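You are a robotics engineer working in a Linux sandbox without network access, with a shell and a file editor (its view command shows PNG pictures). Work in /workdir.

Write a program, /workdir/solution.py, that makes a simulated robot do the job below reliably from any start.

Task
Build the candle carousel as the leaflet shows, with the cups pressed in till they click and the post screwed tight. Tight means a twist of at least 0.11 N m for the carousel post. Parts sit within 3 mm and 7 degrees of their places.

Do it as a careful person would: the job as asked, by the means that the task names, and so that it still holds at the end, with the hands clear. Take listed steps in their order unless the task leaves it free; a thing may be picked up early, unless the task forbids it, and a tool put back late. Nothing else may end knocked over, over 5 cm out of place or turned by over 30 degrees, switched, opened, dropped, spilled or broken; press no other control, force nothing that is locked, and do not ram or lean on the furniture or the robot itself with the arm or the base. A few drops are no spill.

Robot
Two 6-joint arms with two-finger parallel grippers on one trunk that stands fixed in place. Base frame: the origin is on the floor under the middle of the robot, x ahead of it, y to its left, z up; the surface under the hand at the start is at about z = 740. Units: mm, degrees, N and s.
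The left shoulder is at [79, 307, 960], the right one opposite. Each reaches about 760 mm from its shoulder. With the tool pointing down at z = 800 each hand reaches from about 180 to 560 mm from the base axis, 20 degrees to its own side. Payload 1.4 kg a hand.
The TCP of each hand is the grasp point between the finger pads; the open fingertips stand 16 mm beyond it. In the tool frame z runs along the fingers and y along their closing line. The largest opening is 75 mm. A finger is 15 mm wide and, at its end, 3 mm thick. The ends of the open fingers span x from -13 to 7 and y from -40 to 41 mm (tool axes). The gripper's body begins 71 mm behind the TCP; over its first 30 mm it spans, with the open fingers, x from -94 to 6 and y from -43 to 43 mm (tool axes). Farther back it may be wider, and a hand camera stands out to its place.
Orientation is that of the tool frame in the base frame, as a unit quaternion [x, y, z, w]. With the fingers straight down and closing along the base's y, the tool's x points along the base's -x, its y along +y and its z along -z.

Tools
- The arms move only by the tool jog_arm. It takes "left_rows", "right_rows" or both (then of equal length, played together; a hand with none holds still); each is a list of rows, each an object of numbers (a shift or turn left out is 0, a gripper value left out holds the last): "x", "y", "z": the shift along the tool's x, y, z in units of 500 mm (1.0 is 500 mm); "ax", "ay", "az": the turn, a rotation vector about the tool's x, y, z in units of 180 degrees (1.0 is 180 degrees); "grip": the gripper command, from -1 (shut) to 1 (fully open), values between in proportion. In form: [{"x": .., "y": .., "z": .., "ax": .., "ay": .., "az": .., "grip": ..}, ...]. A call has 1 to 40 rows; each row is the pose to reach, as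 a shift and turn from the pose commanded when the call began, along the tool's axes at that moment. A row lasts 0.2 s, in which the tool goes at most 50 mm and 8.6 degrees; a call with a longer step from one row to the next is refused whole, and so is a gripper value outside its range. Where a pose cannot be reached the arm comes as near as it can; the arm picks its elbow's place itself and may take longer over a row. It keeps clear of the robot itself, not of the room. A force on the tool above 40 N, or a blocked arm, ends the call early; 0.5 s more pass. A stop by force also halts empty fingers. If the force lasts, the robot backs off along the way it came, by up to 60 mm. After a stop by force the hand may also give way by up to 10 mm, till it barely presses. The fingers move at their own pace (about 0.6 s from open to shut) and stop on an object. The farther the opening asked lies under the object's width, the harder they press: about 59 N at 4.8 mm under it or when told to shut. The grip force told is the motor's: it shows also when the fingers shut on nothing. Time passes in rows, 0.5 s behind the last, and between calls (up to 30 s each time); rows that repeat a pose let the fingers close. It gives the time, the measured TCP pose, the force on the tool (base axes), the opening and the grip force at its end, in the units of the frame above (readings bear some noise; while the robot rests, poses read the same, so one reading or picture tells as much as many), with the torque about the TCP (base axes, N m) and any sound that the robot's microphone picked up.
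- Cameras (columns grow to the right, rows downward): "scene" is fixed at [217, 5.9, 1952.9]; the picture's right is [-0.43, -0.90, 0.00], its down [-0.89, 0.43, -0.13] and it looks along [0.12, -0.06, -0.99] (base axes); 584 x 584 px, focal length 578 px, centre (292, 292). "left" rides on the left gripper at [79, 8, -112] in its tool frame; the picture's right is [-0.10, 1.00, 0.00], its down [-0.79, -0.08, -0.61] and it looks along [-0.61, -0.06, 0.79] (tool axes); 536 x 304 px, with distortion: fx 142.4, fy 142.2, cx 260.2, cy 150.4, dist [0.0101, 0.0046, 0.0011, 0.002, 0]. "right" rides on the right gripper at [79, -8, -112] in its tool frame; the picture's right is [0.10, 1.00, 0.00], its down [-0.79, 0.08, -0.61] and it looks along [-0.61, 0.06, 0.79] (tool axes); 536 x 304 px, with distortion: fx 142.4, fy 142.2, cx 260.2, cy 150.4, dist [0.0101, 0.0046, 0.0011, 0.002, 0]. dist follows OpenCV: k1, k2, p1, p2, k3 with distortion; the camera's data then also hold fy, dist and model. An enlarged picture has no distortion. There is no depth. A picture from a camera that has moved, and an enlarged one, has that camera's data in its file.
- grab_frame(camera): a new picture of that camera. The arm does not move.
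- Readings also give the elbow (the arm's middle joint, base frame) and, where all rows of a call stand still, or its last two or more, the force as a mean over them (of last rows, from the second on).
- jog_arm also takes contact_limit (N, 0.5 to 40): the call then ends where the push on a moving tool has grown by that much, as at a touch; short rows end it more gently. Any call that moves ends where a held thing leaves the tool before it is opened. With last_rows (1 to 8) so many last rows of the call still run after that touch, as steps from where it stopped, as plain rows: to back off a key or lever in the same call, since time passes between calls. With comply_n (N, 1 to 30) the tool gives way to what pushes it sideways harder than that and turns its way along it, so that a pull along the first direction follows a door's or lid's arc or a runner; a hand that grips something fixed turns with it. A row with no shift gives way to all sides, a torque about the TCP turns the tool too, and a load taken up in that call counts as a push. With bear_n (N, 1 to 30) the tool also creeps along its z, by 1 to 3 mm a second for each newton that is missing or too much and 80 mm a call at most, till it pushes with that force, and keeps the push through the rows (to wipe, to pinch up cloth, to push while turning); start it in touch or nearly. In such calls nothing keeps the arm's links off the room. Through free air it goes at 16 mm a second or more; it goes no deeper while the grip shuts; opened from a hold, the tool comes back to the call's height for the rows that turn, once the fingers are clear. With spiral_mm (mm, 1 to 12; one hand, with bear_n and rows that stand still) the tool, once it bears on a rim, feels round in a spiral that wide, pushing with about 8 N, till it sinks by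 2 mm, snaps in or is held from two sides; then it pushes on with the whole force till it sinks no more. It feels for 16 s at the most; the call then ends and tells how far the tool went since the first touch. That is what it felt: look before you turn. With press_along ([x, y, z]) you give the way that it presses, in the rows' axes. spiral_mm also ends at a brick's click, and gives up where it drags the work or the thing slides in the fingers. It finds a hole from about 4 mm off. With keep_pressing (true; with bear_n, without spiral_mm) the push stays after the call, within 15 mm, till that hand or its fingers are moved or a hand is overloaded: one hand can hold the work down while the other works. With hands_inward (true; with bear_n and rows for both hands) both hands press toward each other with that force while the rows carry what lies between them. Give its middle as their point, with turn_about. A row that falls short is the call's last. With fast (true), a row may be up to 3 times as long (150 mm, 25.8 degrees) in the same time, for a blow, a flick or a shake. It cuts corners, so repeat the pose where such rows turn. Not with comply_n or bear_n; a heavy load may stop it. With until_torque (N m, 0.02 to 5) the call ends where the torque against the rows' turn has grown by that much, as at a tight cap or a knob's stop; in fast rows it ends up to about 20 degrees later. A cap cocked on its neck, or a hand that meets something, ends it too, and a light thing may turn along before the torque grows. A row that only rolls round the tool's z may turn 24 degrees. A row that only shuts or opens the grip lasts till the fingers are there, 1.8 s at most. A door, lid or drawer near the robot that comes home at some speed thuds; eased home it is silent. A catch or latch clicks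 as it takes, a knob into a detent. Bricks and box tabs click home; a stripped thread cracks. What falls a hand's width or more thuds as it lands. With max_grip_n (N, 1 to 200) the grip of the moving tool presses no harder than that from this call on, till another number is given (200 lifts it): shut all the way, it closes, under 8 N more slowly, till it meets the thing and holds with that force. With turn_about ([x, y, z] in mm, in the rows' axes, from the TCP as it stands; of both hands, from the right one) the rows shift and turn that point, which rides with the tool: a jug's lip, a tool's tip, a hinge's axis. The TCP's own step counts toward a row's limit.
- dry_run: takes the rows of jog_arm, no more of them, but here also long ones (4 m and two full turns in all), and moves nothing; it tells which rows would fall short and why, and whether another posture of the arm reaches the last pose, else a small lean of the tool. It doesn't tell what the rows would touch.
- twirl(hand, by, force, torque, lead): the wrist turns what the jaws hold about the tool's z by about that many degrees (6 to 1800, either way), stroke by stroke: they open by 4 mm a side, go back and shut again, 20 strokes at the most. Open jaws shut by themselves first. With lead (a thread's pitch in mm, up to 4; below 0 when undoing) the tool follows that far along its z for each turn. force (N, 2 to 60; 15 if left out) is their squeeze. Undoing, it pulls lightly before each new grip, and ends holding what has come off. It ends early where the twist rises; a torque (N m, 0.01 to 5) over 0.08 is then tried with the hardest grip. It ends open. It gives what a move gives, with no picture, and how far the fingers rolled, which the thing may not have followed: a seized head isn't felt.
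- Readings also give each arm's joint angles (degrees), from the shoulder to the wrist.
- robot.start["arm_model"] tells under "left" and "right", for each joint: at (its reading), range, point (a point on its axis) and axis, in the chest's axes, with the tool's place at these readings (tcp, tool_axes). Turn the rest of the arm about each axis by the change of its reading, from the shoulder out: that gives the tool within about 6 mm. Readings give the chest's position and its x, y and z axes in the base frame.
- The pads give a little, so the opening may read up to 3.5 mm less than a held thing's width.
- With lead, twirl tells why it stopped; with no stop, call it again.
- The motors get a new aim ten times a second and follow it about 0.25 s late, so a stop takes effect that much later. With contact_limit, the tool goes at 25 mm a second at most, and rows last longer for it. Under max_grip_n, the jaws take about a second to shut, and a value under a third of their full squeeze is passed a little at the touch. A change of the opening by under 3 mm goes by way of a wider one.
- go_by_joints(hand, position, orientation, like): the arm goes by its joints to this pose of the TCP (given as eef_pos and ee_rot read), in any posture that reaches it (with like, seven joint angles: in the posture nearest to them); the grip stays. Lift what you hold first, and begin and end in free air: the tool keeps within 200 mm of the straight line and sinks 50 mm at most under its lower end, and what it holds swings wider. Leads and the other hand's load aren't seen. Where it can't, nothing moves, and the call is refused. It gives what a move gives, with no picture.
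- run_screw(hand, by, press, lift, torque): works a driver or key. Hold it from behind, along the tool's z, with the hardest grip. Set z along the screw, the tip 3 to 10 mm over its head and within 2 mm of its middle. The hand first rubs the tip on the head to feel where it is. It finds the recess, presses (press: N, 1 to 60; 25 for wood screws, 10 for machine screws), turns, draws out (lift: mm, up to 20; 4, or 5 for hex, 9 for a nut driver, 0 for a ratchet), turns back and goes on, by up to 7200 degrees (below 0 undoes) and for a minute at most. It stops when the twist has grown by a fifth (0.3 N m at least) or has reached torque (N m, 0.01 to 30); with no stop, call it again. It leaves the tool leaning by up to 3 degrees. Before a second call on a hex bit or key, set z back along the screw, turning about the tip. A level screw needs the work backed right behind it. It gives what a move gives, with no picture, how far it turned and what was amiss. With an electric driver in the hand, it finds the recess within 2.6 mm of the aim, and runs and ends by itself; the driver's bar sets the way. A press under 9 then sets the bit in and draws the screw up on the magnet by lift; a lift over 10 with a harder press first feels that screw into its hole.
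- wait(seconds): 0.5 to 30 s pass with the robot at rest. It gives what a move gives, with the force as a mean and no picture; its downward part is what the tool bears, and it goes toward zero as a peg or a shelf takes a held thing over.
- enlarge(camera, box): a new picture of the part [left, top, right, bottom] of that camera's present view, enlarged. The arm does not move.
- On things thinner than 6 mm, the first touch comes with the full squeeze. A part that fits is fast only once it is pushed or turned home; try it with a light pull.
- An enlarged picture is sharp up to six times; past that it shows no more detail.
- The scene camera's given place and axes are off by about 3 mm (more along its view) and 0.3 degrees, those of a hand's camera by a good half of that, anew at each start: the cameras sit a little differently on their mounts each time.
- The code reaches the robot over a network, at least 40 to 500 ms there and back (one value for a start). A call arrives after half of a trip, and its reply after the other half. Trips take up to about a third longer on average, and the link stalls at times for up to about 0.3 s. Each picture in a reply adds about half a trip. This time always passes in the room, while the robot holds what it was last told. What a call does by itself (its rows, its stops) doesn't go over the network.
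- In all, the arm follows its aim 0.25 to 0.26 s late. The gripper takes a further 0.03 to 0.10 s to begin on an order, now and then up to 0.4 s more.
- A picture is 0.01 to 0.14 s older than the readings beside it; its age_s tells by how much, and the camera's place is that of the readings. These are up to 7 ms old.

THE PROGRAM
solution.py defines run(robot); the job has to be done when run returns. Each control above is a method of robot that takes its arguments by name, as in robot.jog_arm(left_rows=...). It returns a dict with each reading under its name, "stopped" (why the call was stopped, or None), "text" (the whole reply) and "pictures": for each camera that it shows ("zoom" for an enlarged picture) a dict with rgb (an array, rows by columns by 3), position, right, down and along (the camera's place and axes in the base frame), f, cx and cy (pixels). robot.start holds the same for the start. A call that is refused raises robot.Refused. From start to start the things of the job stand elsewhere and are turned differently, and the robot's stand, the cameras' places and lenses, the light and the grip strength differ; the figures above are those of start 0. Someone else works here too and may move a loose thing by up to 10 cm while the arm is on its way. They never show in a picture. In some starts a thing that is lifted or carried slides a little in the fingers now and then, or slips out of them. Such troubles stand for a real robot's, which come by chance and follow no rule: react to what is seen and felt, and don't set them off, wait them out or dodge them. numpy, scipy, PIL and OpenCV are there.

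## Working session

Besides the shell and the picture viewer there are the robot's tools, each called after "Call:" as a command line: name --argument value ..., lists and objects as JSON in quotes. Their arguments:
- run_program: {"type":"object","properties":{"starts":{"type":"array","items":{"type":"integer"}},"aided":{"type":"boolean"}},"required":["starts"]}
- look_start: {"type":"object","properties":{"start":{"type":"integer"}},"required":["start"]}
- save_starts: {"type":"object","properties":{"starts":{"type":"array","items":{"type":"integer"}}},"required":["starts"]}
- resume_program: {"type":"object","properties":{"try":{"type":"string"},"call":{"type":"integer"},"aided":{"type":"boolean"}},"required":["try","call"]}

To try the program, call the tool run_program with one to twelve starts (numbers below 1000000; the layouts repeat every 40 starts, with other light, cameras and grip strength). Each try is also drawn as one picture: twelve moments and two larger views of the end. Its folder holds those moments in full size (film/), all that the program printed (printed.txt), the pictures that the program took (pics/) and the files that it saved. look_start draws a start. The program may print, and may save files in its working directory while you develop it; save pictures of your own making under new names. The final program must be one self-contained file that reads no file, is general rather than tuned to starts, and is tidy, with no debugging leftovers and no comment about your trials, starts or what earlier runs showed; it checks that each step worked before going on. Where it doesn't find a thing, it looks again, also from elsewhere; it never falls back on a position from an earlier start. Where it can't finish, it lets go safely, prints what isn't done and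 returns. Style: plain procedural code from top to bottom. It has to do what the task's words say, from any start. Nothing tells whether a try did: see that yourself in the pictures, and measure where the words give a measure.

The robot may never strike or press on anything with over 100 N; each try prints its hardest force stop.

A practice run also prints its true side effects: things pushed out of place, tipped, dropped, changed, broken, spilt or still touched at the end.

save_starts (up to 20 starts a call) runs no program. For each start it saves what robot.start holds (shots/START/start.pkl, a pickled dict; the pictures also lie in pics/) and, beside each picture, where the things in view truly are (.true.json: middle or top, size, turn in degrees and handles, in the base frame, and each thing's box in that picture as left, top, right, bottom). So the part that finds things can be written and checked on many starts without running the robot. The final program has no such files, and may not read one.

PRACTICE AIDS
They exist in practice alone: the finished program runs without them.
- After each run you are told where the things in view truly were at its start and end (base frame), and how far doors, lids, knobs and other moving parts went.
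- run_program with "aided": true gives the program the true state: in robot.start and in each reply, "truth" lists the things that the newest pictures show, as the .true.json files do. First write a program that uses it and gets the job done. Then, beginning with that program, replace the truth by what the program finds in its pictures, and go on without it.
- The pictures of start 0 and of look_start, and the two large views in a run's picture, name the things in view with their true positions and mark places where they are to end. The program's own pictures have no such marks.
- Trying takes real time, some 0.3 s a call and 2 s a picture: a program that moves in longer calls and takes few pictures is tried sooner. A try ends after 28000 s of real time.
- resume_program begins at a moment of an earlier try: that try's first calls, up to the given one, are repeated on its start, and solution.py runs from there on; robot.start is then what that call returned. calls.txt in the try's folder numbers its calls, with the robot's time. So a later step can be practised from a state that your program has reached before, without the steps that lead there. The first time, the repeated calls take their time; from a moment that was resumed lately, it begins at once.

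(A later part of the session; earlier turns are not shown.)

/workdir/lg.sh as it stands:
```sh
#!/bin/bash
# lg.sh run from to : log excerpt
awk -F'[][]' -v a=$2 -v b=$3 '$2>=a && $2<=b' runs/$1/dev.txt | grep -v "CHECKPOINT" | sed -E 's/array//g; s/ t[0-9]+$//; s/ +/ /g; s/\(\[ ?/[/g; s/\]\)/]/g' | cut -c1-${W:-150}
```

View /workdir/runs/042_start24/film.png

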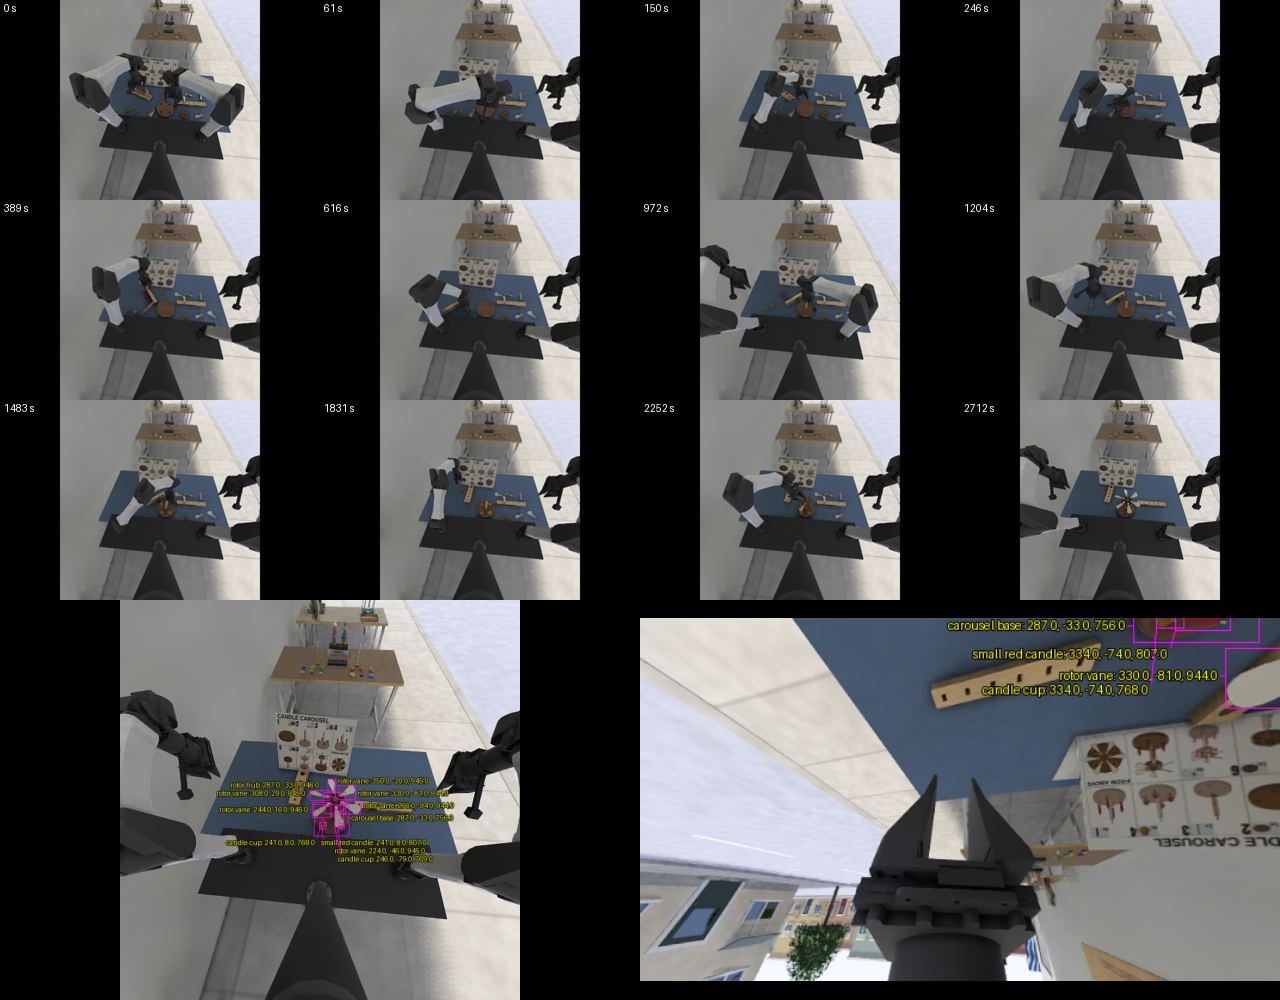

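```bash
cd /workdir
W=190 ./lg.sh 042_start24 60 200 | cut -c1-220
```

```text
[60] TEXT jog_arm head pan, tilt: [4.9, 63.0]
[61] recognise base pic 61 [298. -30. 756.] q 0.90 ([298. , -34.5, 756.4], [46., 0., -0.])
[61] costs [40. 64. 64. 63. 62. 63. 61. 63. 63. 64. 64. 64. 61.]
[61] offsets [ 0.55 -0.15 0.24 -2.55 2.07 -0.12] [-1.7 -2.6 -1.7] [-0.57 0. 0.24 -0.13 1.9 0.46] [ 1.7 2.6 -1.8] [297.87 -30.3 ] 46.5
[62] TEXT jog_arm head pan, tilt: [4.9, 63.0]
[63] recognise base pic 63 [298. -30. 756.] q 0.80 ([294.3, -29.2, 757.2], [46., 1., 1.])
[63] costs [52. 76. 76. 75. 73. 74. 70. 72. 72. 74. 73. 72. 72. 72.]
[63] offsets [ 0.58 -0.29 0.37 -2.55 2.15 0.11] [-1.6 -2.6 -2.1] [-0.47 0. 0.24 -0.13 1.9 0.46] [ 1.6 2.6 -1.8] [297.26 -29.8 ] 46.6
[63] THING base [297.3 -29.8 756.2] [47. 0. 0.] done 
[63] THING leaflet [727.6 73.5 872.5] [-4. 0. 0.] 
[63] THING candle rack [454.2 264.1 750.6] [69. -1. 0.] 
[63] THING vane rack [ 370.2 -306. 751.4] [90. -1. -1.] 
[63] THING hub [ 254.1 -222.7 753. ] [-15. 1. 1.] 
[63] THING cup [502.2 27.5 749.1] [-0. -0. 0.] 
[63] THING cup [240.2 274.7 754.8] [1. 0. 0.] 
[63] THING cup [252.5 362.8 754.7] [2. 1. 0.] 
[63] THING cup [192.9 453.6 755. ] [-1. -0. 1.] 
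[63] THING vane [ 479.1 -298.7 748.6] [-114. -5. -75.] 
[63] THING vane [ 479.3 -181.3 747.1] [ 71. -2. -75.] 
[63] THING vane [ 405.2 -238.5 771.6] [ -6. -31. -56.] 
[63] THING vane [ 469.9 -427.2 751.6] [165. -3. -74.] 
[63] THING vane [ 243.7 -369. 751.3] [106. -4. -74.] 
[63] THING vane [241.4 89.1 752.3] [146. -3. -75.] 
[63] THING post [484.9 342.1 842.9] [69. -1. 0.] 
[63] THING candle [421.7 179.7 780.6] [69. -1. 0.] 
[63] THING candle [436.2 217. 781.1] [69. -1. 0.] 
[63] THING candle [450.6 254.3 781.7] [69. -1. 0.] 
[63] THING candle [465. 291.6 782.2] [69. -1. 0.] 
[63] table [ 160. -648. 916. 624.]
[64] TEXT jog_arm head pan, tilt: [4.9, 63.0]
[65] TEXT jog_arm head pan, tilt: [4.9, 63.0]
[66] recognise hub pic 66 [ 254. -223. 753.] q 0.09 ([225.7, -218.1, 752.4], [0., 3., -1.])
[67] TEXT jog_arm head pan, tilt: [4.9, 63.0]
[68] recognise hub pic 68 [ 254. -223. 753.] q 0.09 ([225.9, -220.6, 752.3], [-4., 1., -1.])
[69] TEXT jog_arm head pan, tilt: [4.9, 63.0]
[70] recognise hub pic 70 [ 254. -223. 753.] q 0.72 ([193. , -233.9, 761.5], [-14., 1., 0.])
[71] TEXT jog_arm head pan, tilt: [4.9, 63.0]
[72] recognise hub pic 72 [ 193. -234. 762.] q 0.69 ([192. , -232.6, 762.5], [-13., 0., -0.])
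[73] TEXT jog_arm head pan, tilt: [4.9, 63.0]
[74] TEXT jog_arm head pan, tilt: [4.9, 63.0]
[75] recognise cup pic 75 [502. 27. 749.] q 0.91 ([501.9, 22.2, 753.2], [1., -1., -0.])
[76] TEXT jog_arm head pan, tilt: [4.9, 63.0]
[77] TEXT jog_arm head pan, tilt: [4.9, 63.0]
[78] recognise vane pic 78 [ 479. -181. 747.] q 0.94 ([475.5, -173.7, 747.1], [72., -3., -76.])
[79] see vane q 0.44 at [ 380.7 -239.7 753. ] [ 0. -30.3 -57.7] d [1.8 0.5 0.4] rot 5.1
[80] TEXT jog_arm head pan, tilt: [4.9, 63.0]
[81] recognise vane pic 81 [ 405. -239. 772.] q 0.91 ([402.5, -230.5, 769.3], [-0., 3., -1.])
[82] see vanerack q 0.86 at [ 369.8 -305.9 738.2] [89.8 0.1 -0.2] d [-0.6 -0.1 -0.4] rot 1.5
[83] see vane q 0.95 at [ 469.3 -206.6 744.7] [ 72. -3.4 -75.6] d [-1.1 -1. 0.5] rot 0.5
[84] TEXT jog_arm head pan, tilt: [4.9, 63.0]
[85] TEXT jog_arm head pan, tilt: [4.9, 63.0]
[86] recognise vane pic 86 [241. 89. 752.] q 0.95 ([236.3, 102.8, 749. ], [145., -4., -75.])
[87] see base q 0.85 at [290.1 -32.6 760.7] [46.1 0.2 0.2] d [-7.1 -2.8 0.7] rot 0.6
[87] carry right [290.12 -32.61] [340. -40.] 180.0
[88] TEXT jog_arm head pan, tilt: [4.9, 63.0]
[89] TEXT jog_arm head pan, tilt: [4.9, 63.0]
[90] TEXT jog_arm head pan, tilt: [4.9, 63.0]
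[91] see base q 0.79 at [294.3 -34.3 758.5] [46. 0.1 0.1] d [ 4.1 -1.7 -2.3] rot 0.1
[92] TEXT jog_arm head pan, tilt: [4.9, 63.0]
[93] TEXT jog_arm the right forearm leant on something, up to 4 N | head pan, tilt: [4.9, 63.0]
[93] TROUBLE something is in the way of the right hand 
[94] TEXT wait head pan, tilt: [4.9, 63.0]
[95] TEXT jog_arm head pan, tilt: [4.9, 63.0]
[96] TEXT jog_arm head pan, tilt: [4.9, 63.0]
[97] TEXT jog_arm head pan, tilt: [4.9, 63.0]
[98] TEXT jog_arm head pan, tilt: [4.9, 63.0]
[99] recognise vane pic 99 [236. 103. 749.] q 0.96 ([236.6, 103.9, 748.8], [145., -4., -76.])
[100] see base q 0.86 at [289.6 -32.9 760.9] [46.1 0.1 0.2] d [-4.7 1.4 2.4] rot 0.1
[100] plan vane right 54 pick 11 onward 0 finish 0 best pick 11 best finish 0 turn 0.0 tilts 10 85
[101] TEXT jog_arm head pan, tilt: [4.9, 63.0]
[102] TEXT jog_arm head pan, tilt: [4.9, 63.0]
[103] TEXT jog_arm head pan, tilt: [4.9, 63.0]
[104] see vane q 0.99 at [266.4 88.7 747.4] [145.4 -4. -76. ] d [ 0.8 -1.1 2.2] rot 0.5
[105] TEXT jog_arm head pan, tilt: [4.9, 63.0]
[106] TEXT jog_arm head pan, tilt: [4.9, 63.0]
[107] see vane q 0.98 at [266.1 88.7 747.5] [145.4 -3.8 -76.2] d [-0.4 -0. 0.1] rot 0.3
[108] TEXT jog_arm head pan, tilt: [4.9, 63.0]
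[109] TEXT jog_arm head pan, tilt: [4.9, 63.0]
[110] TEXT jog_arm head pan, tilt: [4.9, 63.0]
[111] load vane q 0.96 first 0.96 change [-1.3 0.1 -0.8 -0.6 -2.2 0. ] w 14.8
[112] TEXT jog_arm head pan, tilt: [4.9, 63.0]
[113] load vane q 0.98 first 0.98 change [-0.3 -0. 0.4 -0.2 -0.1 -0.2] w 14.8
[114] TEXT jog_arm head pan, tilt: [4.9, 63.0]
[115] TEXT jog_arm head pan, tilt: [4.9, 63.0]
[116] TEXT jog_arm head pan, tilt: [4.9, 63.0]
[117] TEXT jog_arm head pan, tilt: [4.9, 63.0]
[118] TEXT jog_arm head pan, tilt: [4.9, 63.0]
[119] TEXT jog_arm head pan, tilt: [4.9, 63.0]
[120] recognise vane pic 120 [ 262. -502. 750.] q 0.95 ([263.1, -502.3, 749.6], [40., -3., -76.])
[121] TEXT jog_arm head pan, tilt: [4.9, 63.0]
[122] TEXT jog_arm head pan, tilt: [4.9, 63.0]
[123] see post q 0.04 at [481.3 349.4 745.9] [68.8 -0.9 0.3] d [-3.6 5.9 -0. ] rot 0.2
[124] TEXT jog_arm head pan, tilt: [4.9, 63.0]
[125] recognise candle rack pic 125 [454. 264. 751.] q 0.08 ([455.4, 249.8, 750.1], [107., -1., 0.])
[126] TEXT jog_arm head pan, tilt: [4.9, 63.0]
[127] recognise candle rack pic 127 [454. 264. 751.] q 0.31 ([423.7, 144.4, 753.6], [35., -2., -1.])
[128] TEXT jog_arm head pan, tilt: [4.9, 63.0]
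[129] see post q 0.08 at [482. 337.7 745.9] [68.8 -1.3 -0.4] d [-2.9 -5.8 -0. ] rot 0.8
[130] TEXT jog_arm head pan, tilt: [4.9, 63.0]
[131] see post q 0.03 at [489.8 350. 746.1] [68.8 -0.2 -0.2] d [4.8 6.5 0.2] rot 0.7
[132] TEXT jog_arm head pan, tilt: [4.9, 63.0]
[133] recognise post pic 133 [485. 342. 837.] q 0.23 ([459.8, 222.1, 837.9], [50., -0., 0.])
[134] TEXT jog_arm head pan, tilt: [4.9, 63.0]
[135] recognise post pic 135 [485. 342. 837.] q 0.69 ([514.9, 125.9, 756.3], [-137., 89., -169.])
[136] TEXT jog_arm head pan, tilt: [4.9, 63.0]
[137] recognise post pic 137 [515. 126. 756.] q 0.34 ([503.7, 164.3, 840.3], [-3., 1., 4.])
[138] TEXT jog_arm head pan, tilt: [4.9, 63.0]
[141] TEXT jog_arm head pan, tilt: [4.9, 63.0]
[144] TEXT jog_arm head pan, tilt: [4.9, 63.0]
[147] TEXT jog_arm head pan, tilt: [4.9, 63.0]
[148] TEXT jog_arm head pan, tilt: [4.9, 63.0]
[151] TEXT jog_arm head pan, tilt: [4.9, 63.0]
[154] TEXT jog_arm head pan, tilt: [4.9, 63.0]
[156] recognise post pic 146 [524. 224. 750.] q 0.17 ([486.6, 216.2, 751.6], [48., 89., 25.])
[156] recognise post pic 145 [497. 190. 750.] q 0.47 ([494.1, 210.5, 749.9], [24., 90., -11.])
[156] recognise post pic 139 [427. 115. 750.] q 0.79 ([435.2, 136.4, 793.2], [-54., 80., 91.])
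[156] recognise post pic 142 [373. 102. 750.] q 0.41 ([331.2, 51.2, 754.6], [78., 89., -136.])
[156] recognise post pic 156 [396. 108. 750.] q 0.51 ([501. , 129. , 755.6], [26., 88., -4.])
[156] recognise post pic 140 [445. 123. 750.] q 0.79 ([408.2, 120.5, 794.7], [-59., 87., 86.])
[156] recognise post pic 143 [373. 102. 750.] q 0.48 ([405.1, 104. , 758.9], [-152., 78., 179.])
[156] recognise post pic 142 [515. 169. 750.] q 0.45 ([404.3, 105.3, 762.6], [-139., 84., -170.])
[156] recognise post pic 150 [435. 130. 750.] q 0.40 ([459.5, 126.5, 751.3], [28., 80., 3.])
[156] recognise post pic 143 [515. 169. 750.] q 0.47 ([404.4, 104.7, 761.1], [-152., 82., 178.])
[156] recognise post pic 155 [387. 110. 750.] q 0.53 ([435. , 103.2, 748.1], [16., 83., 176.])
[156] recognise post pic 149 [488. 163. 750.] q 0.32 ([461.1, 189. , 752.4], [-161., 86., 179.])
[156] recognise post pic 149 [383. 92. 750.] q 0.43 ([437.4, 113.5, 749.8], [32., 81., 6.])
[156] recognise post pic 155 [497. 159. 750.] q 0.51 ([446.7, 129. , 740.9], [25., 84., 4.])
[157] TEXT jog_arm head pan, tilt: [4.9, 63.0]
[158] TEXT jog_arm head pan, tilt: [4.9, 63.0]
[159] recognise post pic 159 [435. 136. 793.] q 0.43 ([446. , 137.3, 807.8], [-45., 80., 101.])
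[160] TEXT jog_arm head pan, tilt: [4.9, 63.0]
[161] recognise post pic 161 [435. 136. 793.] q 0.73 ([424.5, 132.5, 863.3], [117., 81., 82.])
[161] plan post left 35 pick 6 onward 74 finish inf best pick 3 best finish 1 turn 0 tilts 6 90
[162] TEXT jog_arm head pan, tilt: [4.9, 63.0]
[163] TEXT jog_arm head pan, tilt: [4.9, 63.0]
[164] see post q 0.71 at [337.1 81.2 866.2] [122.2 81. 87.8] d [-7.4 3.6 5. ] rot 0.9
[165] TEXT jog_arm head pan, tilt: [4.9, 63.0]
[166] TEXT jog_arm head pan, tilt: [4.9, 63.0]
[167] see post q 0.72 at [338.5 83.1 856.4] [111. 80.3 76.2] d [ 1.4 1.9 -9.8] rot 2.0
[168] TEXT jog_arm head pan, tilt: [4.9, 63.0]
[169] TEXT jog_arm head pan, tilt: [4.9, 63.0]
[170] TEXT jog_arm head pan, tilt: [4.9, 63.0]
[171] TEXT jog_arm head pan, tilt: [4.9, 63.0]
[171] TROUBLE the fingers missed the post 
[172] TEXT wait head pan, tilt: [4.9, 63.0]
[173] TEXT jog_arm head pan, tilt: [4.9, 63.0]
[174] TEXT jog_arm head pan, tilt: [4.9, 63.0]
[175] TEXT jog_arm head pan, tilt: [4.9, 63.0]
[176] TEXT jog_arm head pan, tilt: [4.9, 63.0]
[177] recognise post pic 177 [418. 138. 860.] q 0.80 ([410.3, 108.8, 865.8], [108., 81., 74.])
[177] plan post left 26 pick 4 onward 75 finish 235 best pick 4 best finish 1 turn 0 tilts 7 90
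[178] TEXT jog_arm head pan, tilt: [4.9, 63.0]
[179] TEXT jog_arm head pan, tilt: [4.9, 63.0]
[180] TEXT jog_arm head pan, tilt: [4.9, 63.0]
[181] see post q 0.14 at [339.5 52.5 861.3] [107.7 80.8 72.7] d [ 9.6 -2.3 -0.2] rot 0.9
[182] see post q 0.82 at [335.9 75.7 868.9] [120.4 80.1 85.6] d [ 6.1 20.9 7.4] rot 2.2
[183] TEXT jog_arm head pan, tilt: [4.9, 63.0]
[184] TEXT jog_arm head pan, tilt: [4.9, 63.0]
[185] see post q 0.62 at [343. 84.6 859.2] [112.6 80.4 77.9] d [ 7. 8.9 -9.7] rot 1.3
[186] TEXT jog_arm head pan, tilt: [4.9, 63.0]
[187] TEXT jog_arm head pan, tilt: [4.9, 63.0]
[188] TEXT jog_arm head pan, tilt: [4.9, 63.0]
[189] TEXT jog_arm head pan, tilt: [4.9, 63.0]
[189] TROUBLE the fingers missed the post 
[190] TEXT wait head pan, tilt: [4.9, 63.0]
[191] TEXT jog_arm head pan, tilt: [4.9, 63.0]
[192] TEXT jog_arm head pan, tilt: [4.9, 63.0]
[193] TEXT jog_arm head pan, tilt: [4.9, 63.0]
[194] recognise post pic 194 [423. 140. 863.] q 0.17 ([409.1, 163.9, 861.3], [93., 80., 77.])
[195] TEXT jog_arm head pan, tilt: [4.9, 63.0]
[196] recognise post pic 196 [423. 140. 863.] q 0.74 ([434.9, 174. , 872.6], [-59., 80., 87.])
[196] plan post left 8 pick 31 onward 19 finish 19 best pick 5 best finish 1 turn 0.0 tilts 60 30
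[197] TEXT jog_arm head pan, tilt: [4.9, 63.0]
[198] TEXT jog_arm head pan, tilt: [4.9, 63.0]
[199] see post q 0.09 at [517.8 238.2 873. ] [-54.2 80.2 90.6] d [2.7 9.7 1.3] rot 1.2
[200] see post q 0.17 at [536.8 228.7 872.3] [-56.7 80.2 88.7] d [21.7 0.1 0.6] rot 0.5
[200] TROUBLE the post is not where it was seen 
```

```bash
cd /workdir && grep -n "full rack" runs/042_start2*/dev.txt | cut -c1-170; ls runs/042_start24/ov/*fullrack*; sed -n 1,271p src/3_vision.py
```

```text
runs/042_start20/dev.txt:28:[50] recognise full rack pic 39 [560. 199. 765.] q 0.73 (array([558. , 306.3, 840. ]), array([93., -0., -0.])) t75
runs/042_start20/dev.txt:29:[50] recognise full rack pic 49 [ 508. -372.  765.] q 0.08 (array([ 403.4, -298.9,  840.8]), array([138.,   0.,   0.])) t76
runs/042_start20/dev.txt:30:[50] recognise full rack pic 50 [571. 154. 765.] q 0.49 (array([573.1, 219.6, 850.7]), array([-86.,   1.,   1.])) t78
runs/042_start20/dev.txt:31:[50] recognise full rack pic 49 [ 504. -521.  765.] q 0.10 (array([ 440.7, -478.6,  839.4]), array([156.,  -1.,   1.])) t80
runs/042_start20/dev.txt:32:[50] recognise full rack pic 50 [ 508. -301.  765.] q 0.28 (array([ 523. , -397.2,  842.1]), array([-92.,  -1.,   0.])) t82
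runs/042_start20/dev.txt:33:[50] recognise full rack pic 40 [551. 266. 765.] q 0.09 (array([536. , 183.4, 841.3]), array([-18.,  -0.,   0.])) t83
runs/042_start20/dev.txt:34:[50] recognise full rack pic 46 [ 505. -369.  765.] q 0.25 (array([ 536.7, -416.2,  842.7]), array([89.,  0., -0.])) t85
runs/042_start20/dev.txt:35:[50] recognise full rack pic 36 [545. 238. 765.] q 0.31 (array([569.6, 182.1, 837.4]), array([88., -0.,  1.])) t86
runs/042_start20/dev.txt:36:[50] recognise full rack pic 37 [546. 241. 765.] q 0.00  t88
runs/042_start20/dev.txt:37:[50] recognise full rack pic 47 [ 505. -320.  765.] q 0.14 (array([ 439.7, -393.7,  841.2]), array([-144.,   -0.,    0.])) t89
runs/042_start20/dev.txt:38:[50] recognise full rack pic 46 [ 501. -520.  765.] q 0.27 (array([ 538.1, -441.5,  841.7]), array([88.,  2.,  0.])) t90
runs/042_start20/dev.txt:39:[50] recognise full rack pic 36 [ 495. -315.  765.] q 0.45 (array([ 527.7, -389.2,  841.1]), array([88., -0.,  0.])) t92
runs/042_start20/dev.txt:40:[50] recognise full rack pic 47 [534. 138. 765.] q 0.19 (array([584.7, 230.2, 840.7]), array([93., -0., -0.])) t93
runs/042_start20/dev.txt:41:[50] recognise full rack pic 43 [ 496. -517.  765.] q 0.30 (array([ 545.1, -421.8,  840.2]), array([90., -0., -0.])) t95
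runs/042_start20/dev.txt:42:[50] recognise full rack pic 43 [ 496. -307.  765.] q 0.47 (array([ 517.3, -375.9,  839.6]), array([88.,  1., -3.])) t97
runs/042_start21/dev.txt:28:[50] recognise full rack pic 36 [390. 214. 765.] q 0.87 (array([397.6, 224.1, 841.4]), array([-107.,    0.,   -0.])) t92
runs/042_start21/dev.txt:29:[50] recognise full rack pic 46 [ 404. -341.  765.] q 0.04 (array([ 302.5, -251.9,  840.9]), array([40.,  0., -0.])) t93
runs/042_start21/dev.txt:30:[50] recognise full rack pic 47 [ 403. -272.  765.] q 0.27 (array([ 413.9, -372.3,  840.5]), array([-90.,  -0.,   0.])) t94
runs/042_start21/dev.txt:31:[50] recognise full rack pic 47 [383. 165. 765.] q 0.90 (array([397.5, 215.3, 835.7]), array([-107.,   -1.,   -0.])) t95
runs/042_start21/dev.txt:32:[50] recognise full rack pic 37 [406. 268. 765.] q 0.88 (array([397.5, 223.8, 841.2]), array([-107.,    0.,   -0.])) t97
runs/042_start21/dev.txt:33:[50] recognise full rack pic 34 [388. 238. 765.] q 0.96 (array([394.6, 222.6, 839.8]), array([-107.,    0.,   -0.])) t98
runs/042_start21/dev.txt:34:[50] recognise full rack pic 36 [ 402. -202.  765.] q 0.16 (array([371.2,  27.3, 841. ]), array([-85.,  -0.,   4.])) t100
runs/042_start21/dev.txt:35:[50] recognise full rack pic 44 [ 395. -247.  765.] q 0.06 (array([ 505.2, -350.4,  841.7]), array([28.,  0.,  0.])) t101
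runs/042_start21/dev.txt:36:[50] recognise full rack pic 43 [ 398. -414.  765.] q 0.65 (array([ 407.9, -334.8,  840.5]), array([-89.,   1.,   2.])) t103
runs/042_start21/dev.txt:37:[50] recognise full rack pic 43 [ 387. -265.  765.] q 0.64 (array([ 407.7, -334.4,  841. ]), array([-89.,   1.,   2.])) t104
runs/042_start21/dev.txt:38:[50] recognise full rack pic 44 [357. 133. 765.] q 0.52 (array([389.3, 216.6, 837.8]), array([73., -1.,  0.])) t106
runs/042_start22/dev.txt:29:[50] recognise full rack pic 37 [538. 314. 765.] q 0.91 (array([540.3, 292.9, 838.6]), array([-101.,   -0.,   -1.])) t99
runs/042_start22/dev.txt:30:[50] recognise full rack pic 50 [ 527. -221.  765.] q 0.00 (array([ 433.4, -320.8,  841. ]), array([-73.,   0.,  -0.])) t101
runs/042_start22/dev.txt:31:[50] recognise full rack pic 39 [535. 236. 765.] q 0.67 (array([546.9, 313.3, 839.8]), array([79., -0.,  0.])) t103
runs/042_start22/dev.txt:32:[50] recognise full rack pic 49 [ 528. -305.  765.] q 0.01 (array([ 421.9, -245.4,  841. ]), array([90.,  0., -0.])) t104
runs/042_start22/dev.txt:33:[50] recognise full rack pic 36 [535. 237. 765.] q 0.57 (array([535.4, 273.2, 840. ]), array([79.,  0.,  0.])) t106
runs/042_start22/dev.txt:34:[50] recognise full rack pic 47 [ 522. -247.  765.] q 0.30 (array([ 558.5, -237.7,  835.8]), array([-90.,  -1.,   2.])) t108
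runs/042_start22/dev.txt:35:[50] recognise full rack pic 39 [ 529. -136.  765.] q 0.05 (array([413.9,   2.4, 840.8]), array([114.,  -0.,   0.])) t110
runs/042_start22/dev.txt:36:[50] recognise full rack pic 46 [ 524. -281.  765.] q 0.28 (array([ 554.5, -154. ,  838.6]), array([91., -1., -3.])) t111
runs/042_start22/dev.txt:37:[50] recognise full rack pic 50 [531. 173. 765.] q 0.36 (array([528.5, 214. , 841.1]), array([-101.,   -0.,    0.])) t114
runs/042_start22/dev.txt:38:[50] recognise full rack pic 47 [510. 201. 765.] q 0.54 (array([557.4, 320. , 840.2]), array([79., -0.,  1.])) t116
runs/042_start23/dev.txt:28:[50] recognise full rack pic 39 [517.  92. 765.] q 0.05 (array([411.5, 124. , 840.9]), array([-95.,  -0.,   0.])) t83
runs/042_start23/dev.txt:29:[50] recognise full rack pic 50 [534.  67. 765.] q 0.93 (array([530.9,  83.6, 841.4]), array([-93.,   0.,   0.])) t85
runs/042_start23/dev.txt:30:[50] recognise full rack pic 46 [ 452. -476.  765.] q 0.23 (array([ 464.2, -451.2,  842.6]), array([87.,  3., -2.])) t87
runs/042_start23/dev.txt:31:[50] recognise full rack pic 36 [512.  88. 765.] q 0.63 (array([525.2,  88.8, 858.7]), array([-94.,  -0.,   4.])) t88
runs/042_start23/dev.txt:32:[50] recognise full rack pic 49 [ 473. -382.  765.] q 0.51 (array([ 451.8, -410.9,  841.1]), array([-92.,  -0.,  -0.])) t90
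runs/042_start23/dev.txt:33:[50] recognise full rack pic 47 [516.  51. 765.] q 0.80 (array([528.9,  84.6, 839.9]), array([-93.,   0.,  -0.])) t92
runs/042_start23/dev.txt:34:[50] recognise full rack pic 43 [ 438. -530.  765.] q 0.64 (array([ 459.9, -493.8,  840.2]), array([89., -0., -2.])) t93
runs/042_start23/dev.txt:35:[50] recognise full rack pic 47 [ 456. -352.  765.] q 0.02 (array([ 460.7, -420.4,  840.9]), array([8., 0., 0.])) t95
runs/042_start23/dev.txt:36:[50] recognise full rack pic 36 [ 454. -314.  765.] q 0.00  t96
runs/042_start24/dev.txt:55:[50] recognise full rack pic 39 [453. 193. 765.] q 0.98 (array([454.2, 262.9, 837.8]), array([69., -1.,  0.])) t96
runs/042_start24/dev.txt:56:[50] recognise full rack pic 46 [ 371. -342.  765.] q 0.03 (array([ 275.6, -264.7,  840.9]), array([66.,  0.,  0.])) t97
runs/042_start24/dev.txt:57:[50] recognise full rack pic 36 [437. 220. 765.] q 0.66 (array([453.4, 263.1, 838.2]), array([69., -1.,  0.])) t99
runs/042_start24/dev.txt:58:[50] recognise full rack pic 47 [ 371. -273.  765.] q 0.03 (array([ 311., -361.,  841.]), array([-35.,   0.,  -0.])) t100
runs/042_start24/dev.txt:59:[50] recognise full rack pic 47 [429. 195. 765.] q 0.85 (array([444.2, 231.2, 838.2]), array([-111.,   -1.,    0.])) t102
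runs/042_start24/dev.txt:60:[50] recognise full rack pic 40 [468. 300. 765.] q 0.95 (array([446.9, 244. , 837. ]), array([-111.,    1.,   -0.])) t104
runs/042_start24/dev.txt:61:[50] recognise full rack pic 43 [ 364. -314.  765.] q 0.19 (array([ 382.8, -262. ,  842.9]), array([86.,  0., -2.])) t105
runs/042_start24/dev.txt:62:[50] recognise full rack pic 44 [ 364. -285.  765.] q 0.08 (array([ 480.2, -381.4,  841.1]), array([-111.,   -0.,   -0.])) t106
runs/042_start24/dev.txt:63:[50] recognise full rack pic 37 [444. 269. 765.] q 0.83 (array([417.3, 169.7, 836.5]), array([-111.,    1.,   -0.])) t108
runs/042_start24/dev.txt:64:[50] recognise full rack pic 33 [419. 229. 765.] q 0.54 (array([470.9, 255.2, 842.1]), array([68.,  0.,  2.])) t109
runs/042_start24/dev.txt:65:[50] recognise full rack pic 36 [ 372. -174.  765.] q 0.09 (array([275.4, -54. , 841.5]), array([109.,   1.,  -0.])) t111
runs/042_start24/dev.txt:66:[50] recognise full rack pic 34 [424. 228. 765.] q 0.47 (array([457.4, 261.2, 837.9]), array([77., -0.,  0.])) t112
runs/042_start24/dev.txt:67:[50] recognise full rack pic 33 [ 354. -178.  765.] q 0.36 (array([ 392.6, -287.6,  841.1]), array([-91.,   0.,  -0.])) t113
runs/042_start25/dev.txt:28:[50] recognise full rack pic 39 [475.  65. 765.] q 0.93 (array([475.7,  88.4, 835.1]), array([-89.,   1.,  -0.])) t96
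runs/042_start25/dev.txt:29:[50] recognise full rack pic 50 [513.  65. 765.] q 0.55 (array([508.4, 110.8, 838.3]), array([-89.,   1.,   1.])) t98
runs/042_start25/dev.txt:30:[50] recognise full rack pic 46 [ 346. -457.  765.] q 0.17 (array([ 325.7, -488.5,  845.3]), array([-86.,  -2.,   0.])) t100
runs/042_start25/dev.txt:31:[50] recognise full rack pic 43 [ 338. -472.  765.] q 0.14 (array([ 394. , -351.8,  841.6]), array([-142.,   -1.,   -0.])) t102
runs/042_start25/dev.txt:32:[50] recognise full rack pic 47 [ 348. -349.  765.] q 0.08 (array([ 441.7, -433. ,  840.9]), array([-155.,   -1.,    0.])) t103
runs/042_start25/dev.txt:33:[50] recognise full rack pic 44 [ 340. -367.  765.] q 0.38 (array([ 350.2, -427.2,  840.7]), array([-92.,  -2.,   1.])) t104
runs/042_start25/dev.txt:34:[50] recognise full rack pic 36 [449. 127. 765.] q 0.51 (array([464.8,  79.8, 842.5]), array([-89.,   1.,   3.])) t106
runs/042_start25/dev.txt:35:[50] recognise full rack pic 33 [ 322. -317.  765.] q 0.05 (array([ 417.1, -281.5,  841. ]), array([-131.,    0.,    0.])) t108
runs/042_start26/dev.txt:28:[50] recognise full rack pic 46 [ 361. -423.  765.] q 0.08 (array([ 302.8, -420.7,  842.2]), array([-86.,  -1.,   1.])) t109
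runs/042_start26/dev.txt:29:[50] recognise full rack pic 47 [407. 163. 765.] q 0.85 (array([407.5, 190.6, 835.9]), array([-92.,  -1.,  -1.])) t111
runs/042_start26/dev.txt:30:[50] recognise full rack pic 36 [403. 215. 765.] q 0.73 (array([405.6, 264.5, 842.8]), array([88., -1.,  1.])) t113
runs/042_start26/dev.txt:31:[50] recognise full rack pic 43 [ 355. -420.  765.] q 0.28 (array([ 363.2, -376.6,  848.9]), array([89.,  1., -2.])) t115
runs/042_start26/dev.txt:32:[50] recognise full rack pic 37 [405. 273. 765.] q 0.80 (array([402.5, 204.2, 841. ]), array([-92.,   0.,  -0.])) t116
runs/042_start26/dev.txt:33:[50] recognise full rack pic 47 [ 363. -320.  765.] q 0.05 (array([ 298.6, -376.9,  840.9]), array([-179.,   -0.,   -0.])) t118
runs/042_start26/dev.txt:34:[50] recognise full rack pic 33 [389. 233. 765.] q 0.94 (array([401.4, 201.2, 836.4]), array([-92.,   0.,  -1.])) t119
runs/042_start26/dev.txt:35:[50] recognise full rack pic 44 [ 355. -336.  765.] q 0.34 (array([ 367.1, -376.4,  840.5]), array([-91.,  -0.,   2.])) t121
runs/042_start26/dev.txt:36:[50] recognise full rack pic 44 [372. 110. 765.] q 0.59 (array([397. , 191. , 839.6]), array([-91.,   0.,   1.])) t122
runs/042_start26/dev.txt:37:[50] recognise full rack pic 33 [ 340. -277.  765.] q 0.05 (array([ 435. , -228.5,  840.8]), array([-128.,    0.,   -0.])) t123
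runs/042_start27/dev.txt:30:[56] recognise full rack pic 42 [389. 200. 765.] q 0.88 (array([389.2, 205.3, 837.1]), array([-78.,   0.,   0.])) t93
runs/042_start27/dev.txt:31:[56] recognise full rack pic 52 [ 396. -373.  765.] q 0.08 (array([ 296.3, -262.6,  842.3]), array([-119.,   -1.,    1.])) t94
runs/042_start27/dev.txt:32:[56] recognise full rack pic 53 [412. 168. 765.] q 0.92 (array([395.6, 192.2, 839.9]), array([-77.,   0.,  -0.])) t96
runs/042_start27/dev.txt:33:[56] recognise full rack pic 53 [ 398. -298.  765.] q 0.08 (array([ 303.2, -370. ,  840.8]), array([-1.,  0.,  0.])) t96
runs/042_start27/dev.txt:34:[56] recognise full rack pic 43 [373. 268. 765.] q 0.87 (array([389. , 204.9, 839.2]), array([-78.,   1.,   0.])) t98
runs/042_start27/dev.txt:35:[56] recognise full rack pic 49 [ 387. -436.  765.] q 0.41 (array([ 401.3, -346. ,  839.8]), array([-91.,  -0.,   2.])) t99
runs/042_start27/dev.txt:36:[56] recognise full rack pic 39 [368. 234. 765.] q 0.91 (array([385.4, 201.1, 835.5]), array([-78.,   1.,   0.])) t101
runs/042_start27/dev.txt:37:[56] recognise full rack pic 50 [ 391. -275.  765.] q 0.04 (array([ 496.2, -346.7,  841.2]), array([-147.,   -0.,    0.])) t102
runs/042_start27/dev.txt:38:[56] recognise full rack pic 49 [ 387. -282.  765.] q 0.46 (array([ 401.2, -328.8,  840.2]), array([89.,  0., -2.])) t104
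runs/042_start27/dev.txt:39:[56] recognise full rack pic 42 [ 392. -214.  765.] q 0.25 (array([ 374.2, -218.5,  842.9]), array([91., -1., -4.])) t105
runs/042_start27/dev.txt:40:[56] recognise full rack pic 50 [361. 181. 765.] q 0.76 (array([387.4, 193.3, 841.5]), array([102.,   0.,  -0.])) t107
runs/042_start28/dev.txt:28:[50] recognise full rack pic 39 [474. 206. 765.] q 0.78 (array([486.7, 252. , 841.6]), array([78., -1., -0.])) t97
runs/042_start28/dev.txt:29:[50] recognise full rack pic 49 [ 478. -360.  765.] q 0.12 (array([ 451. , -381.3,  840.4]), array([102.,  -1.,  -1.])) t99
runs/042_start28/dev.txt:30:[50] recognise full rack pic 50 [ 477. -278.  765.] q 0.15 (array([ 490.8, -373. ,  841. ]), array([120.,  -0.,   2.])) t100
runs/042_start28/dev.txt:31:[50] recognise full rack pic 46 [ 478. -318.  765.] q 0.24 (array([ 468. , -378.1,  838.8]), array([-90.,   1.,   0.])) t101
runs/042_start28/dev.txt:32:[50] recognise full rack pic 40 [485. 286. 765.] q 0.08 (array([439.2, 360.6, 841.5]), array([83.,  0., -1.])) t102
runs/042_start28/dev.txt:33:[50] recognise full rack pic 37 [475. 260. 765.] q 0.84 (array([472.6, 193.8, 840. ]), array([-102.,    1.,    0.])) t104
runs/042_start28/dev.txt:34:[50] recognise full rack pic 47 [ 478. -277.  765.] q 0.04 (array([ 561.3, -335. ,  841.6]), array([-168.,    1.,   -0.])) t105
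runs/042_start28/dev.txt:35:[50] recognise full rack pic 34 [461. 228. 765.] q 0.75 (array([480.1, 250.6, 841.8]), array([78., -1., -1.])) t107
runs/042_start28/dev.txt:36:[50] recognise full rack pic 36 [ 478. -310.  765.] q 0.36 (array([ 506.2, -379.6,  842.9]), array([-91.,   0.,  -3.])) t108
runs/042_start28/dev.txt:37:[50] recognise full rack pic 33 [444. 235. 765.] q 0.53 (array([506.5, 247.8, 841.3]), array([77., -0., -0.])) t110
runs/042_start28/dev.txt:38:[50] recognise full rack pic 43 [ 457. -458.  765.] q 0.47 (array([ 478.6, -388. ,  840.4]), array([90., -0., -3.])) t111
runs/042_start29/dev.txt:28:[50] recognise full rack pic 49 [ 476. -390.  765.] q 0.17 (array([ 452.2, -444.3,  840.7]), array([97., -1., -1.])) t82
runs/042_start29/dev.txt:29:[50] recognise full rack pic 39 [565. 165. 765.] q 0.04 (array([458. , 296.3, 841.2]), array([28.,  0., -0.])) t83
runs/042_start29/dev.txt:30:[50] recognise full rack pic 50 [579. 120. 765.] q 0.52 (array([586.9, 159.8, 855. ]), array([-81.,   1.,   1.])) t84
runs/042_start29/dev.txt:31:[50] recognise full rack pic 46 [ 475. -330.  765.] q 0.25 (array([ 466.1, -371.8,  839.2]), array([-90.,   1.,  -0.])) t84
< truncated lines 103-126 >
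... "white": (0.21, -0.27, 0.35),
           "wood": (0.34, -0.5, 0.3), "brown": (0.44, -0.44, -0.15), "brass": (0.43, -1.05, -0.1),
           "red": (1.05, -0.12, -0.3)}
GREY = np.array([0.18, -0.19])
GRIPPER_BODY = [slab((-94, 6), (-62, 62), (-101, -55)), lathe((32, -160), (32, -101)) - [44, 0, 0]]


def colour_shares(camera, rgb):
    """For each pixel, how likely it is to show each of the colours."""
    log = np.log(cv2.GaussianBlur(rgb.astype(np.float32), (0, 0), 0.8) + 6)
    tone = np.dstack([log[..., 0] - log[..., 1], log[..., 2] - log[..., 1], log.mean(2)])
    blue = tone[..., 1] - tone[..., 0] > 0.22
    if blue.mean() > 0.1 or ("table tone", camera) not in state:
        state["table tone", camera] = np.median(tone[blue], 0)
    tone -= state["table tone", camera]
    likelihood = {"steel": 0.0}
    for colour, (red, blue, light) in COLOURS.items():
        way = np.array([red, blue]) - GREY
        strength = norm(way)
        way /= strength
        spread = 0.03 + 0.2 * strength, 0.025 + 0.06 * strength, 0.45
        a, b = tone[..., 0] - red, tone[..., 1] - blue
        distance = ((a * way[0] + b * way[1]) / spread[0]) ** 2 + ((b * way[0] - a * way[1]) / spread[1]) ** 2
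        distance += ((tone[..., 2] - light) / spread[2]) ** 2
        likelihood[colour] = (1 + distance / 8) ** -5.5 / np.prod(spread)
    total = sum(likelihood.values())
    shares = {colour: (value / total).astype(np.float32) for colour, value in likelihood.items()}
    shares["steel"] = shares["dark"] + shares["white"]
    return shares


def camera_pose(raw):
    axes = Rotation.from_matrix(np.column_stack([raw["right"], raw["down"], raw["along"]]))
    return pose_of(axes.as_matrix(), raw["position"])


def project(picture, points):
    seen = put(inv(picture["eye"]), points)
    return seen[..., :2] / np.maximum(seen[..., 2:], 5.0) * picture["f"] + picture["centre"]


def on_level(picture, pixel, height):
    """Where the ray through a pixel meets a level plane."""
    ray = picture["eye"][:3, :3] @ np.r_[(pixel - picture["centre"]) / picture["f"], 1]
    return picture["eye"][:3, 3] + ray * (height - picture["eye"][2, 3]) / min(ray[2], -0.02)


def pixel_size(picture, point):
    return max(put(inv(picture["eye"]), [point])[0, 2], 20.0) / picture["f"]


def fill(canvas, pixels, value):
    outline = cv2.convexHull(np.round(np.clip(pixels - 0.5, -4000, 4000) * 8).astype(np.int32))
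    cv2.fillConvexPoly(canvas, outline, value, cv2.LINE_8, 3)


def develop(camera, raw):
    """Prepare an enlarged picture: the camera's true pose, the colours and what the robot hides."""
    picture = dict(eye=camera_pose(raw), f=raw["f"], centre=np.array([raw["cx"], raw["cy"]]), screens=[],
                   shares=colour_shares(camera, raw["rgb"]), hidden=np.zeros(raw["rgb"].shape[:2], np.uint8),
                   lab=cv2.GaussianBlur(cv2.cvtColor(raw["rgb"].astype(np.float32) / 255, cv2.COLOR_RGB2Lab),
                                        (0, 0), 0.8))
    if camera in HANDS:
        arm = state[camera]
        picture["joints"] = joints_for(camera, shift(*arm["root"]) @ picture["eye"] @ inv(arm["told mount"]))
        picture["tool"] = tool_at(camera, picture["joints"] + arm["offsets"])
        picture["eye"] = picture["tool"] @ arm["mount"]
        for corners in [solid[0] for solid in finger_solids(opening_of(camera))] + GRIPPER_BODY:
            corners = put(picture["tool"], corners)
            picture["screens"].append(ConvexHull(corners).equations)
            fill(picture["hidden"], project(picture, corners), 1)
    shelf = SHELF["point"][SHELF["solid"] == 0] - [SHELF_MARGIN, 0, 0]
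    picture["screens"].append(ConvexHull(shelf).equations)
    shelf = shelf[put(inv(picture["eye"]), shelf)[:, 2] > 20]
    if len(shelf):
        fill(picture["hidden"], project(picture, shelf), 1)
    return picture


def snap(camera, points, margin=8.0):
    """An enlarged picture that takes in the given points."""
    native = state["robot"].start["pictures"][camera]
    eye = tool_of(camera) @ state[camera]["mount"] if camera in HANDS else camera_pose(native)
    view = dict(eye=eye, f=native["f"], centre=np.array([native["cx"], native["cy"]]))
    size = np.array(native["rgb"].shape[1::-1], float)
    pixels = np.clip(project(view, points), 0, size)
    half = np.ptp(pixels, axis=0) / 2 + margin / pixel_size(view, np.mean(points, 0))
    half = size / 2 * np.clip(np.max(2 * half / size), 1 / 6, 0.8)
    middle = np.clip((pixels.min(0) + pixels.max(0)) / 2, half, size - half)
    box = [round(float(value), 1) for value in (*(middle - half), *(middle + half))]
    return develop(camera, state["robot"].enlarge(camera=camera, box=box)["pictures"]["zoom"])


# ---------------------------------------------------------------- fitting a model to the edges in a picture

def behind(planes, eye, points, grow):
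    """Which points a convex solid, grown a little, hides from the eye."""
    height = points @ planes[:, :3].T + planes[:, 3] - grow
    rate = (eye - points) @ planes[:, :3].T
    cross = -height / np.where(abs(rate) < 1e-9, 1e-9, rate)
    return np.min(np.where(rate >= 0, cross, 1), -1) > np.max(np.where(rate < 0, cross, 0), -1) + 1e-4


def visible_edges(model, pose, picture, around):
    """The model's edge points that the picture shows, which of them are outline, and the outline's share in view."""
    eye = picture["eye"][:3, 3]
    own_eye = put(inv(pose), [eye])[0]
    front = [np.sum((own_eye - model["point"]) * model[face], 1) > 0 for face in ("first", "second")]
    outline = front[0] != front[1]
    crease = (np.sum(model["first"] * model["second"], 1) < 0.8) | (model["solid"] < 0)
    index = np.flatnonzero(outline | front[0] & crease)
    for number, planes in enumerate(model["planes"]):
        own = np.maximum(model["solid"][index], 0) == number
        index = index[own | ~behind(planes, own_eye, model["point"][index], -0.05)]
    whole = outline[index].sum()
    pixels = project(picture, put(pose, model["point"][index]))
    index = index[np.all((pixels > 3) & (pixels < np.array(picture["hidden"].shape[::-1]) - 3), 1)]
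    for planes in picture["screens"]:
        index = index[~behind(planes, eye, put(pose, model["point"][index]), 1.0)]
    ray = put(pose, [model["middle"]])[0] - eye
    for thing in around:
        other, way = MODELS[thing["kind"]], middle_of(thing) - eye
        if norm(way - ray * np.clip(way @ ray / (ray @ ray), 0, 1)) < other["radius"] + model["radius"]:
            into = inv(thing["pose"])
            for planes in other["planes"]:
                index = index[~behind(planes, put(into, [eye])[0], put(into @ pose, model["point"][index]), 0.5)]
    return index, outline[index], outline[index].sum() / max(whole, 1)


def find_edges(model, pose, picture, index, outline, reach):
    """Look across each edge point for the picture's edge: how far off it lies (mm), and how clear it is."""
    points = put(pose, model["point"][index])
    sight = points - picture["eye"][:3, 3]
    across = np.cross(model["along"][index] @ pose[:3, :3].T, sight)
    across /= norm(across, axis=1, keepdims=True) + 1e-9
    outward = (model["first"] + model["second"])[index] @ pose[:3, :3].T
    across *= np.where(np.sum(across * outward, 1) < 0, -1, 1)[:, None]
    pixels = project(picture, points)
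    normal = project(picture, points + model["along"][index] @ pose[:3, :3].T * 0.01) - pixels
    normal = normal[:, ::-1] * [1, -1] / (norm(normal, axis=1, keepdims=True) + 1e-12)
    per_mm = np.sum((project(picture, points + across * 0.01) - pixels) * normal, 1) * 100
    normal *= np.sign(per_mm)[:, None]
    steps = np.arange(-np.ceil(reach) - 2, np.ceil(reach) + 2.1, 0.5)
    lines = (pixels[:, None] + normal[:, None] * steps[:, None] - 0.5).astype(np.float32)

    def sample(image):
        return cv2.remap(image, lines, None, cv2.INTER_LINEAR, borderMode=cv2.BORDER_REPLICATE)

    lab = sample(picture["lab"])
    slope = norm(lab[:, 2:] - lab[:, :-2], axis=2)
    before, here, after = slope[:, 2:-4], slope[:, 3:-3], slope[:, 4:-2]
    clear = np.minimum(here / 6, 1) * (here >= before) * (here >= after)
    colours = np.array([colour for _, colour in model["solids"]])[model["solid"][index]]
    for colour in set(colours):
        own, rows = sample(picture["shares"][colour]), outline & (colours == colour)
        clear[rows] *= np.minimum((0.2 + own[rows, :-8]) * (1.4 - own[rows, 8:]), 1)
    hole = model["solid"][index] < 0
    inward = np.sum(across * (model["along"][index] @ turn(Z, 90)[:3, :3].T @ pose[:3, :3].T), 1)
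    darker = (lab[:, :-8, 0] - lab[:, 8:, 0]) * np.sign(inward)[:, None]
    clear[hole] *= np.clip(darker[hole] / 8, 0, 1)
    best = np.argmax(clear * np.exp(-(steps[4:-4] / reach) ** 2), 1)
    before, here, after, clear = (a[np.arange(len(best)), best] for a in (before, here, after, clear))
    offset = steps[4:-4][best] + np.clip(0.25 * (before - after) / np.minimum(before - 2 * here + after, -1e-6), -1, 1)
    return points, across, offset / np.maximum(abs(per_mm), 1e-6), clear


def fit(model, guess, picture, spread, reach, around=(), axes=None, prior=None):
    """Move a model onto its edges in the picture, from up to reach mm off; gives its pose and a quality of 0 to 1.

    The spread tells how far it may shift along and turn about the given axes, away from the prior pose.
    """
    prior = guess if prior is None else prior
    middle = put(guess, [model["middle"]])[0]
    axes = shift(*middle) if axes is None else axes
    pixel = pixel_size(picture, middle)
    lever = np.eye(6)
    lever[:3, 3:] = np.radians(np.cross(axes[:3, 3] - guess[:3, 3], np.eye(3)))
    to_axes = np.kron(np.eye(2), axes[:3, :3].T) @ lever / np.array(spread, float)[:, None]
    firm = to_axes.T @ to_axes
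    pose, quality = guess, 0.0
    for search in np.r_[np.geomspace(max(reach / pixel, 2.5), 2.5, 6), 2.0, 2.0]:
        index, outline, share = visible_edges(model, pose, picture, around)
        if outline.sum() < 8:
            return pose, 0.0
        points, across, offset, clear = find_edges(model, pose, picture, index, outline, search)
        jacobian = np.c_[across, np.radians(np.cross(points - pose[:3, 3], across))]
        back = np.r_[prior[:3, 3] - pose[:3, 3], as_step(prior @ inv(pose))[3:]]
        noise = np.hypot(0.15, 0.2 * search * pixel)
        trust = clear * model["length"][index] / 4 * np.where(outline | (model["solid"][index] < 0), 1, 0.3)
        step = np.zeros(6)
        for width in (3, 2, 1.5, 1.5):
            weight = trust / noise ** 2 / (1 + ((offset - jacobian @ step) / (width * noise)) ** 2) ** 2
            step = np.linalg.solve(jacobian.T @ (jacobian * weight[:, None]) + firm,
                                   jacobian.T @ (weight * offset) + firm @ back)
        pose = pose_of(from_step(step)[:3, :3] @ pose[:3, :3], pose[:3, 3] + step[:3])
        hit = np.minimum(clear * 3, 1) * (abs(offset - jacobian @ step) < max(0.9 * pixel, 0.45))
        counted = model["length"][index] * (outline | (model["solid"][index] < 0))
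        quality = hit @ counted / counted.sum() * min(1.0, share / 0.25)
    return pose, quality


# ---------------------------------------------------------------- searching a picture for a shape

def match(model, poses, picture, reach, around=()):
    """Slide each of the poses level by up to reach mm, to where its colours fit best; best poses first."""
    middles = put(poses, [model["middle"]])[:, 0]
    pixel = pixel_size(picture, middles.mean(0))
    shrink = max(1.0, model["radius"] / pixel / 28)
    corners = project(picture, put(poses, model["corners"])) / shrink
    border = int(np.ceil(reach / pixel / shrink))
    low = np.floor(corners.min((0, 1))) - 3
    size = (np.ceil(corners.max((0, 1))) + 3 - low).astype(int)
    if size.max() > 400:
        return []
    warp = np.c_[np.eye(2) / shrink, border - low + 0.5 / shrink - 0.5]
    hidden = picture["hidden"].copy()
    colours = sorted({colour for _, colour in model["solids"]})
    for thing in around:
        for points, colour in MODELS[thing["kind"]]["solids"]:
            if colour in colours and thing["kind"] != "leaflet":
                fill(hidden, project(picture, put(thing["pose"], points)), 1)

    def window(image):
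        image = cv2.GaussianBlur(image * (1 - hidden), (0, 0), 0.4 * shrink)
        return cv2.warpAffine(image, warp, tuple(size + 2 * border))

    shares = picture["shares"]
    own = sum(shares[colour] for colour in colours if colour != "steel")
    gains = [window(shares[colour] - 0.3 - 0.7 * shares["table"]) for colour in colours] + [window(-0.7 * own)]
    gains += [window(0.3 - own)] if len(model["holes"]) else []
    ends = np.cumsum([len(points) for points, _ in model["solids"]])[:-1]
    found = []
    for pose, middle, pixels in zip(poses, middles, corners - low):
        labels = np.zeros(size[::-1], np.uint8)
        depths = [norm(put(pose, points).mean(0) - picture["eye"][:3, 3]) for points, _ in model["solids"]]
        pieces = np.split(pixels, ends)
        for k in np.argsort(depths)[::-1]:
            fill(labels, pieces[k], 1 + colours.index(model["solids"][k][1]))
        labels[(cv2.dilate(labels, np.ones((5, 5))) > 0) & (labels == 0)] = len(colours) + 1
        if pose[:3, 2] @ (picture["eye"][:3, 3] - middle) > 0:
            for hole in model["holes"]:
                fill(labels, project(picture, put(pose, hole[-1])) / shrink - low, len(colours) + 2)
        score = sum(cv2.matchTemplate(gain, (labels == 1 + k).astype(np.float32), cv2.TM_CCORR)
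                    for k, gain in enumerate(gains))
        _, best, _, place = cv2.minMaxLoc(score)
        pixel_found = project(picture, [middle])[0] + (np.array(place) - border) * shrink
        found.append((best, shift(*(on_level(picture, pixel_found, middle[2]) - middle)) @ pose))
    return [pose for _, pose in sorted(found, key=lambda entry: -entry[0])]


def patches(picture, colour, height, least_area):
    """The patches of one colour on the table that no known thing explains, as pixel count and place."""
    hidden = picture["hidden"].copy()
    for thing in things:
        for points, _ in MODELS[thing["kind"]]["solids"]:
            fill(hidden, project(picture, put(thing["pose"], points)), 1)
    mask = (picture["shares"][colour] > 0.5) & (cv2.dilate(hidden, np.ones((5, 5))) == 0)
    mask = cv2.morphologyEx(mask.astype(np.uint8), cv2.MORPH_OPEN, np.ones((3, 3)))
    _, _, stats, centres = cv2.connectedComponentsWithStats(mask)
    found = []
    for pixels, centre in zip(stats[1:, cv2.CC_STAT_AREA], centres[1:]):
        place = on_level(picture, centre + 0.5, TABLE + height)
        on_table = np.all((place[:2] > state["table"][0]) & (place[:2] < state["table"][1]))
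        if on_table and pixels * pixel_size(picture, place) ** 2 > least_area:
            found.append((pixels, place))
    return found
```

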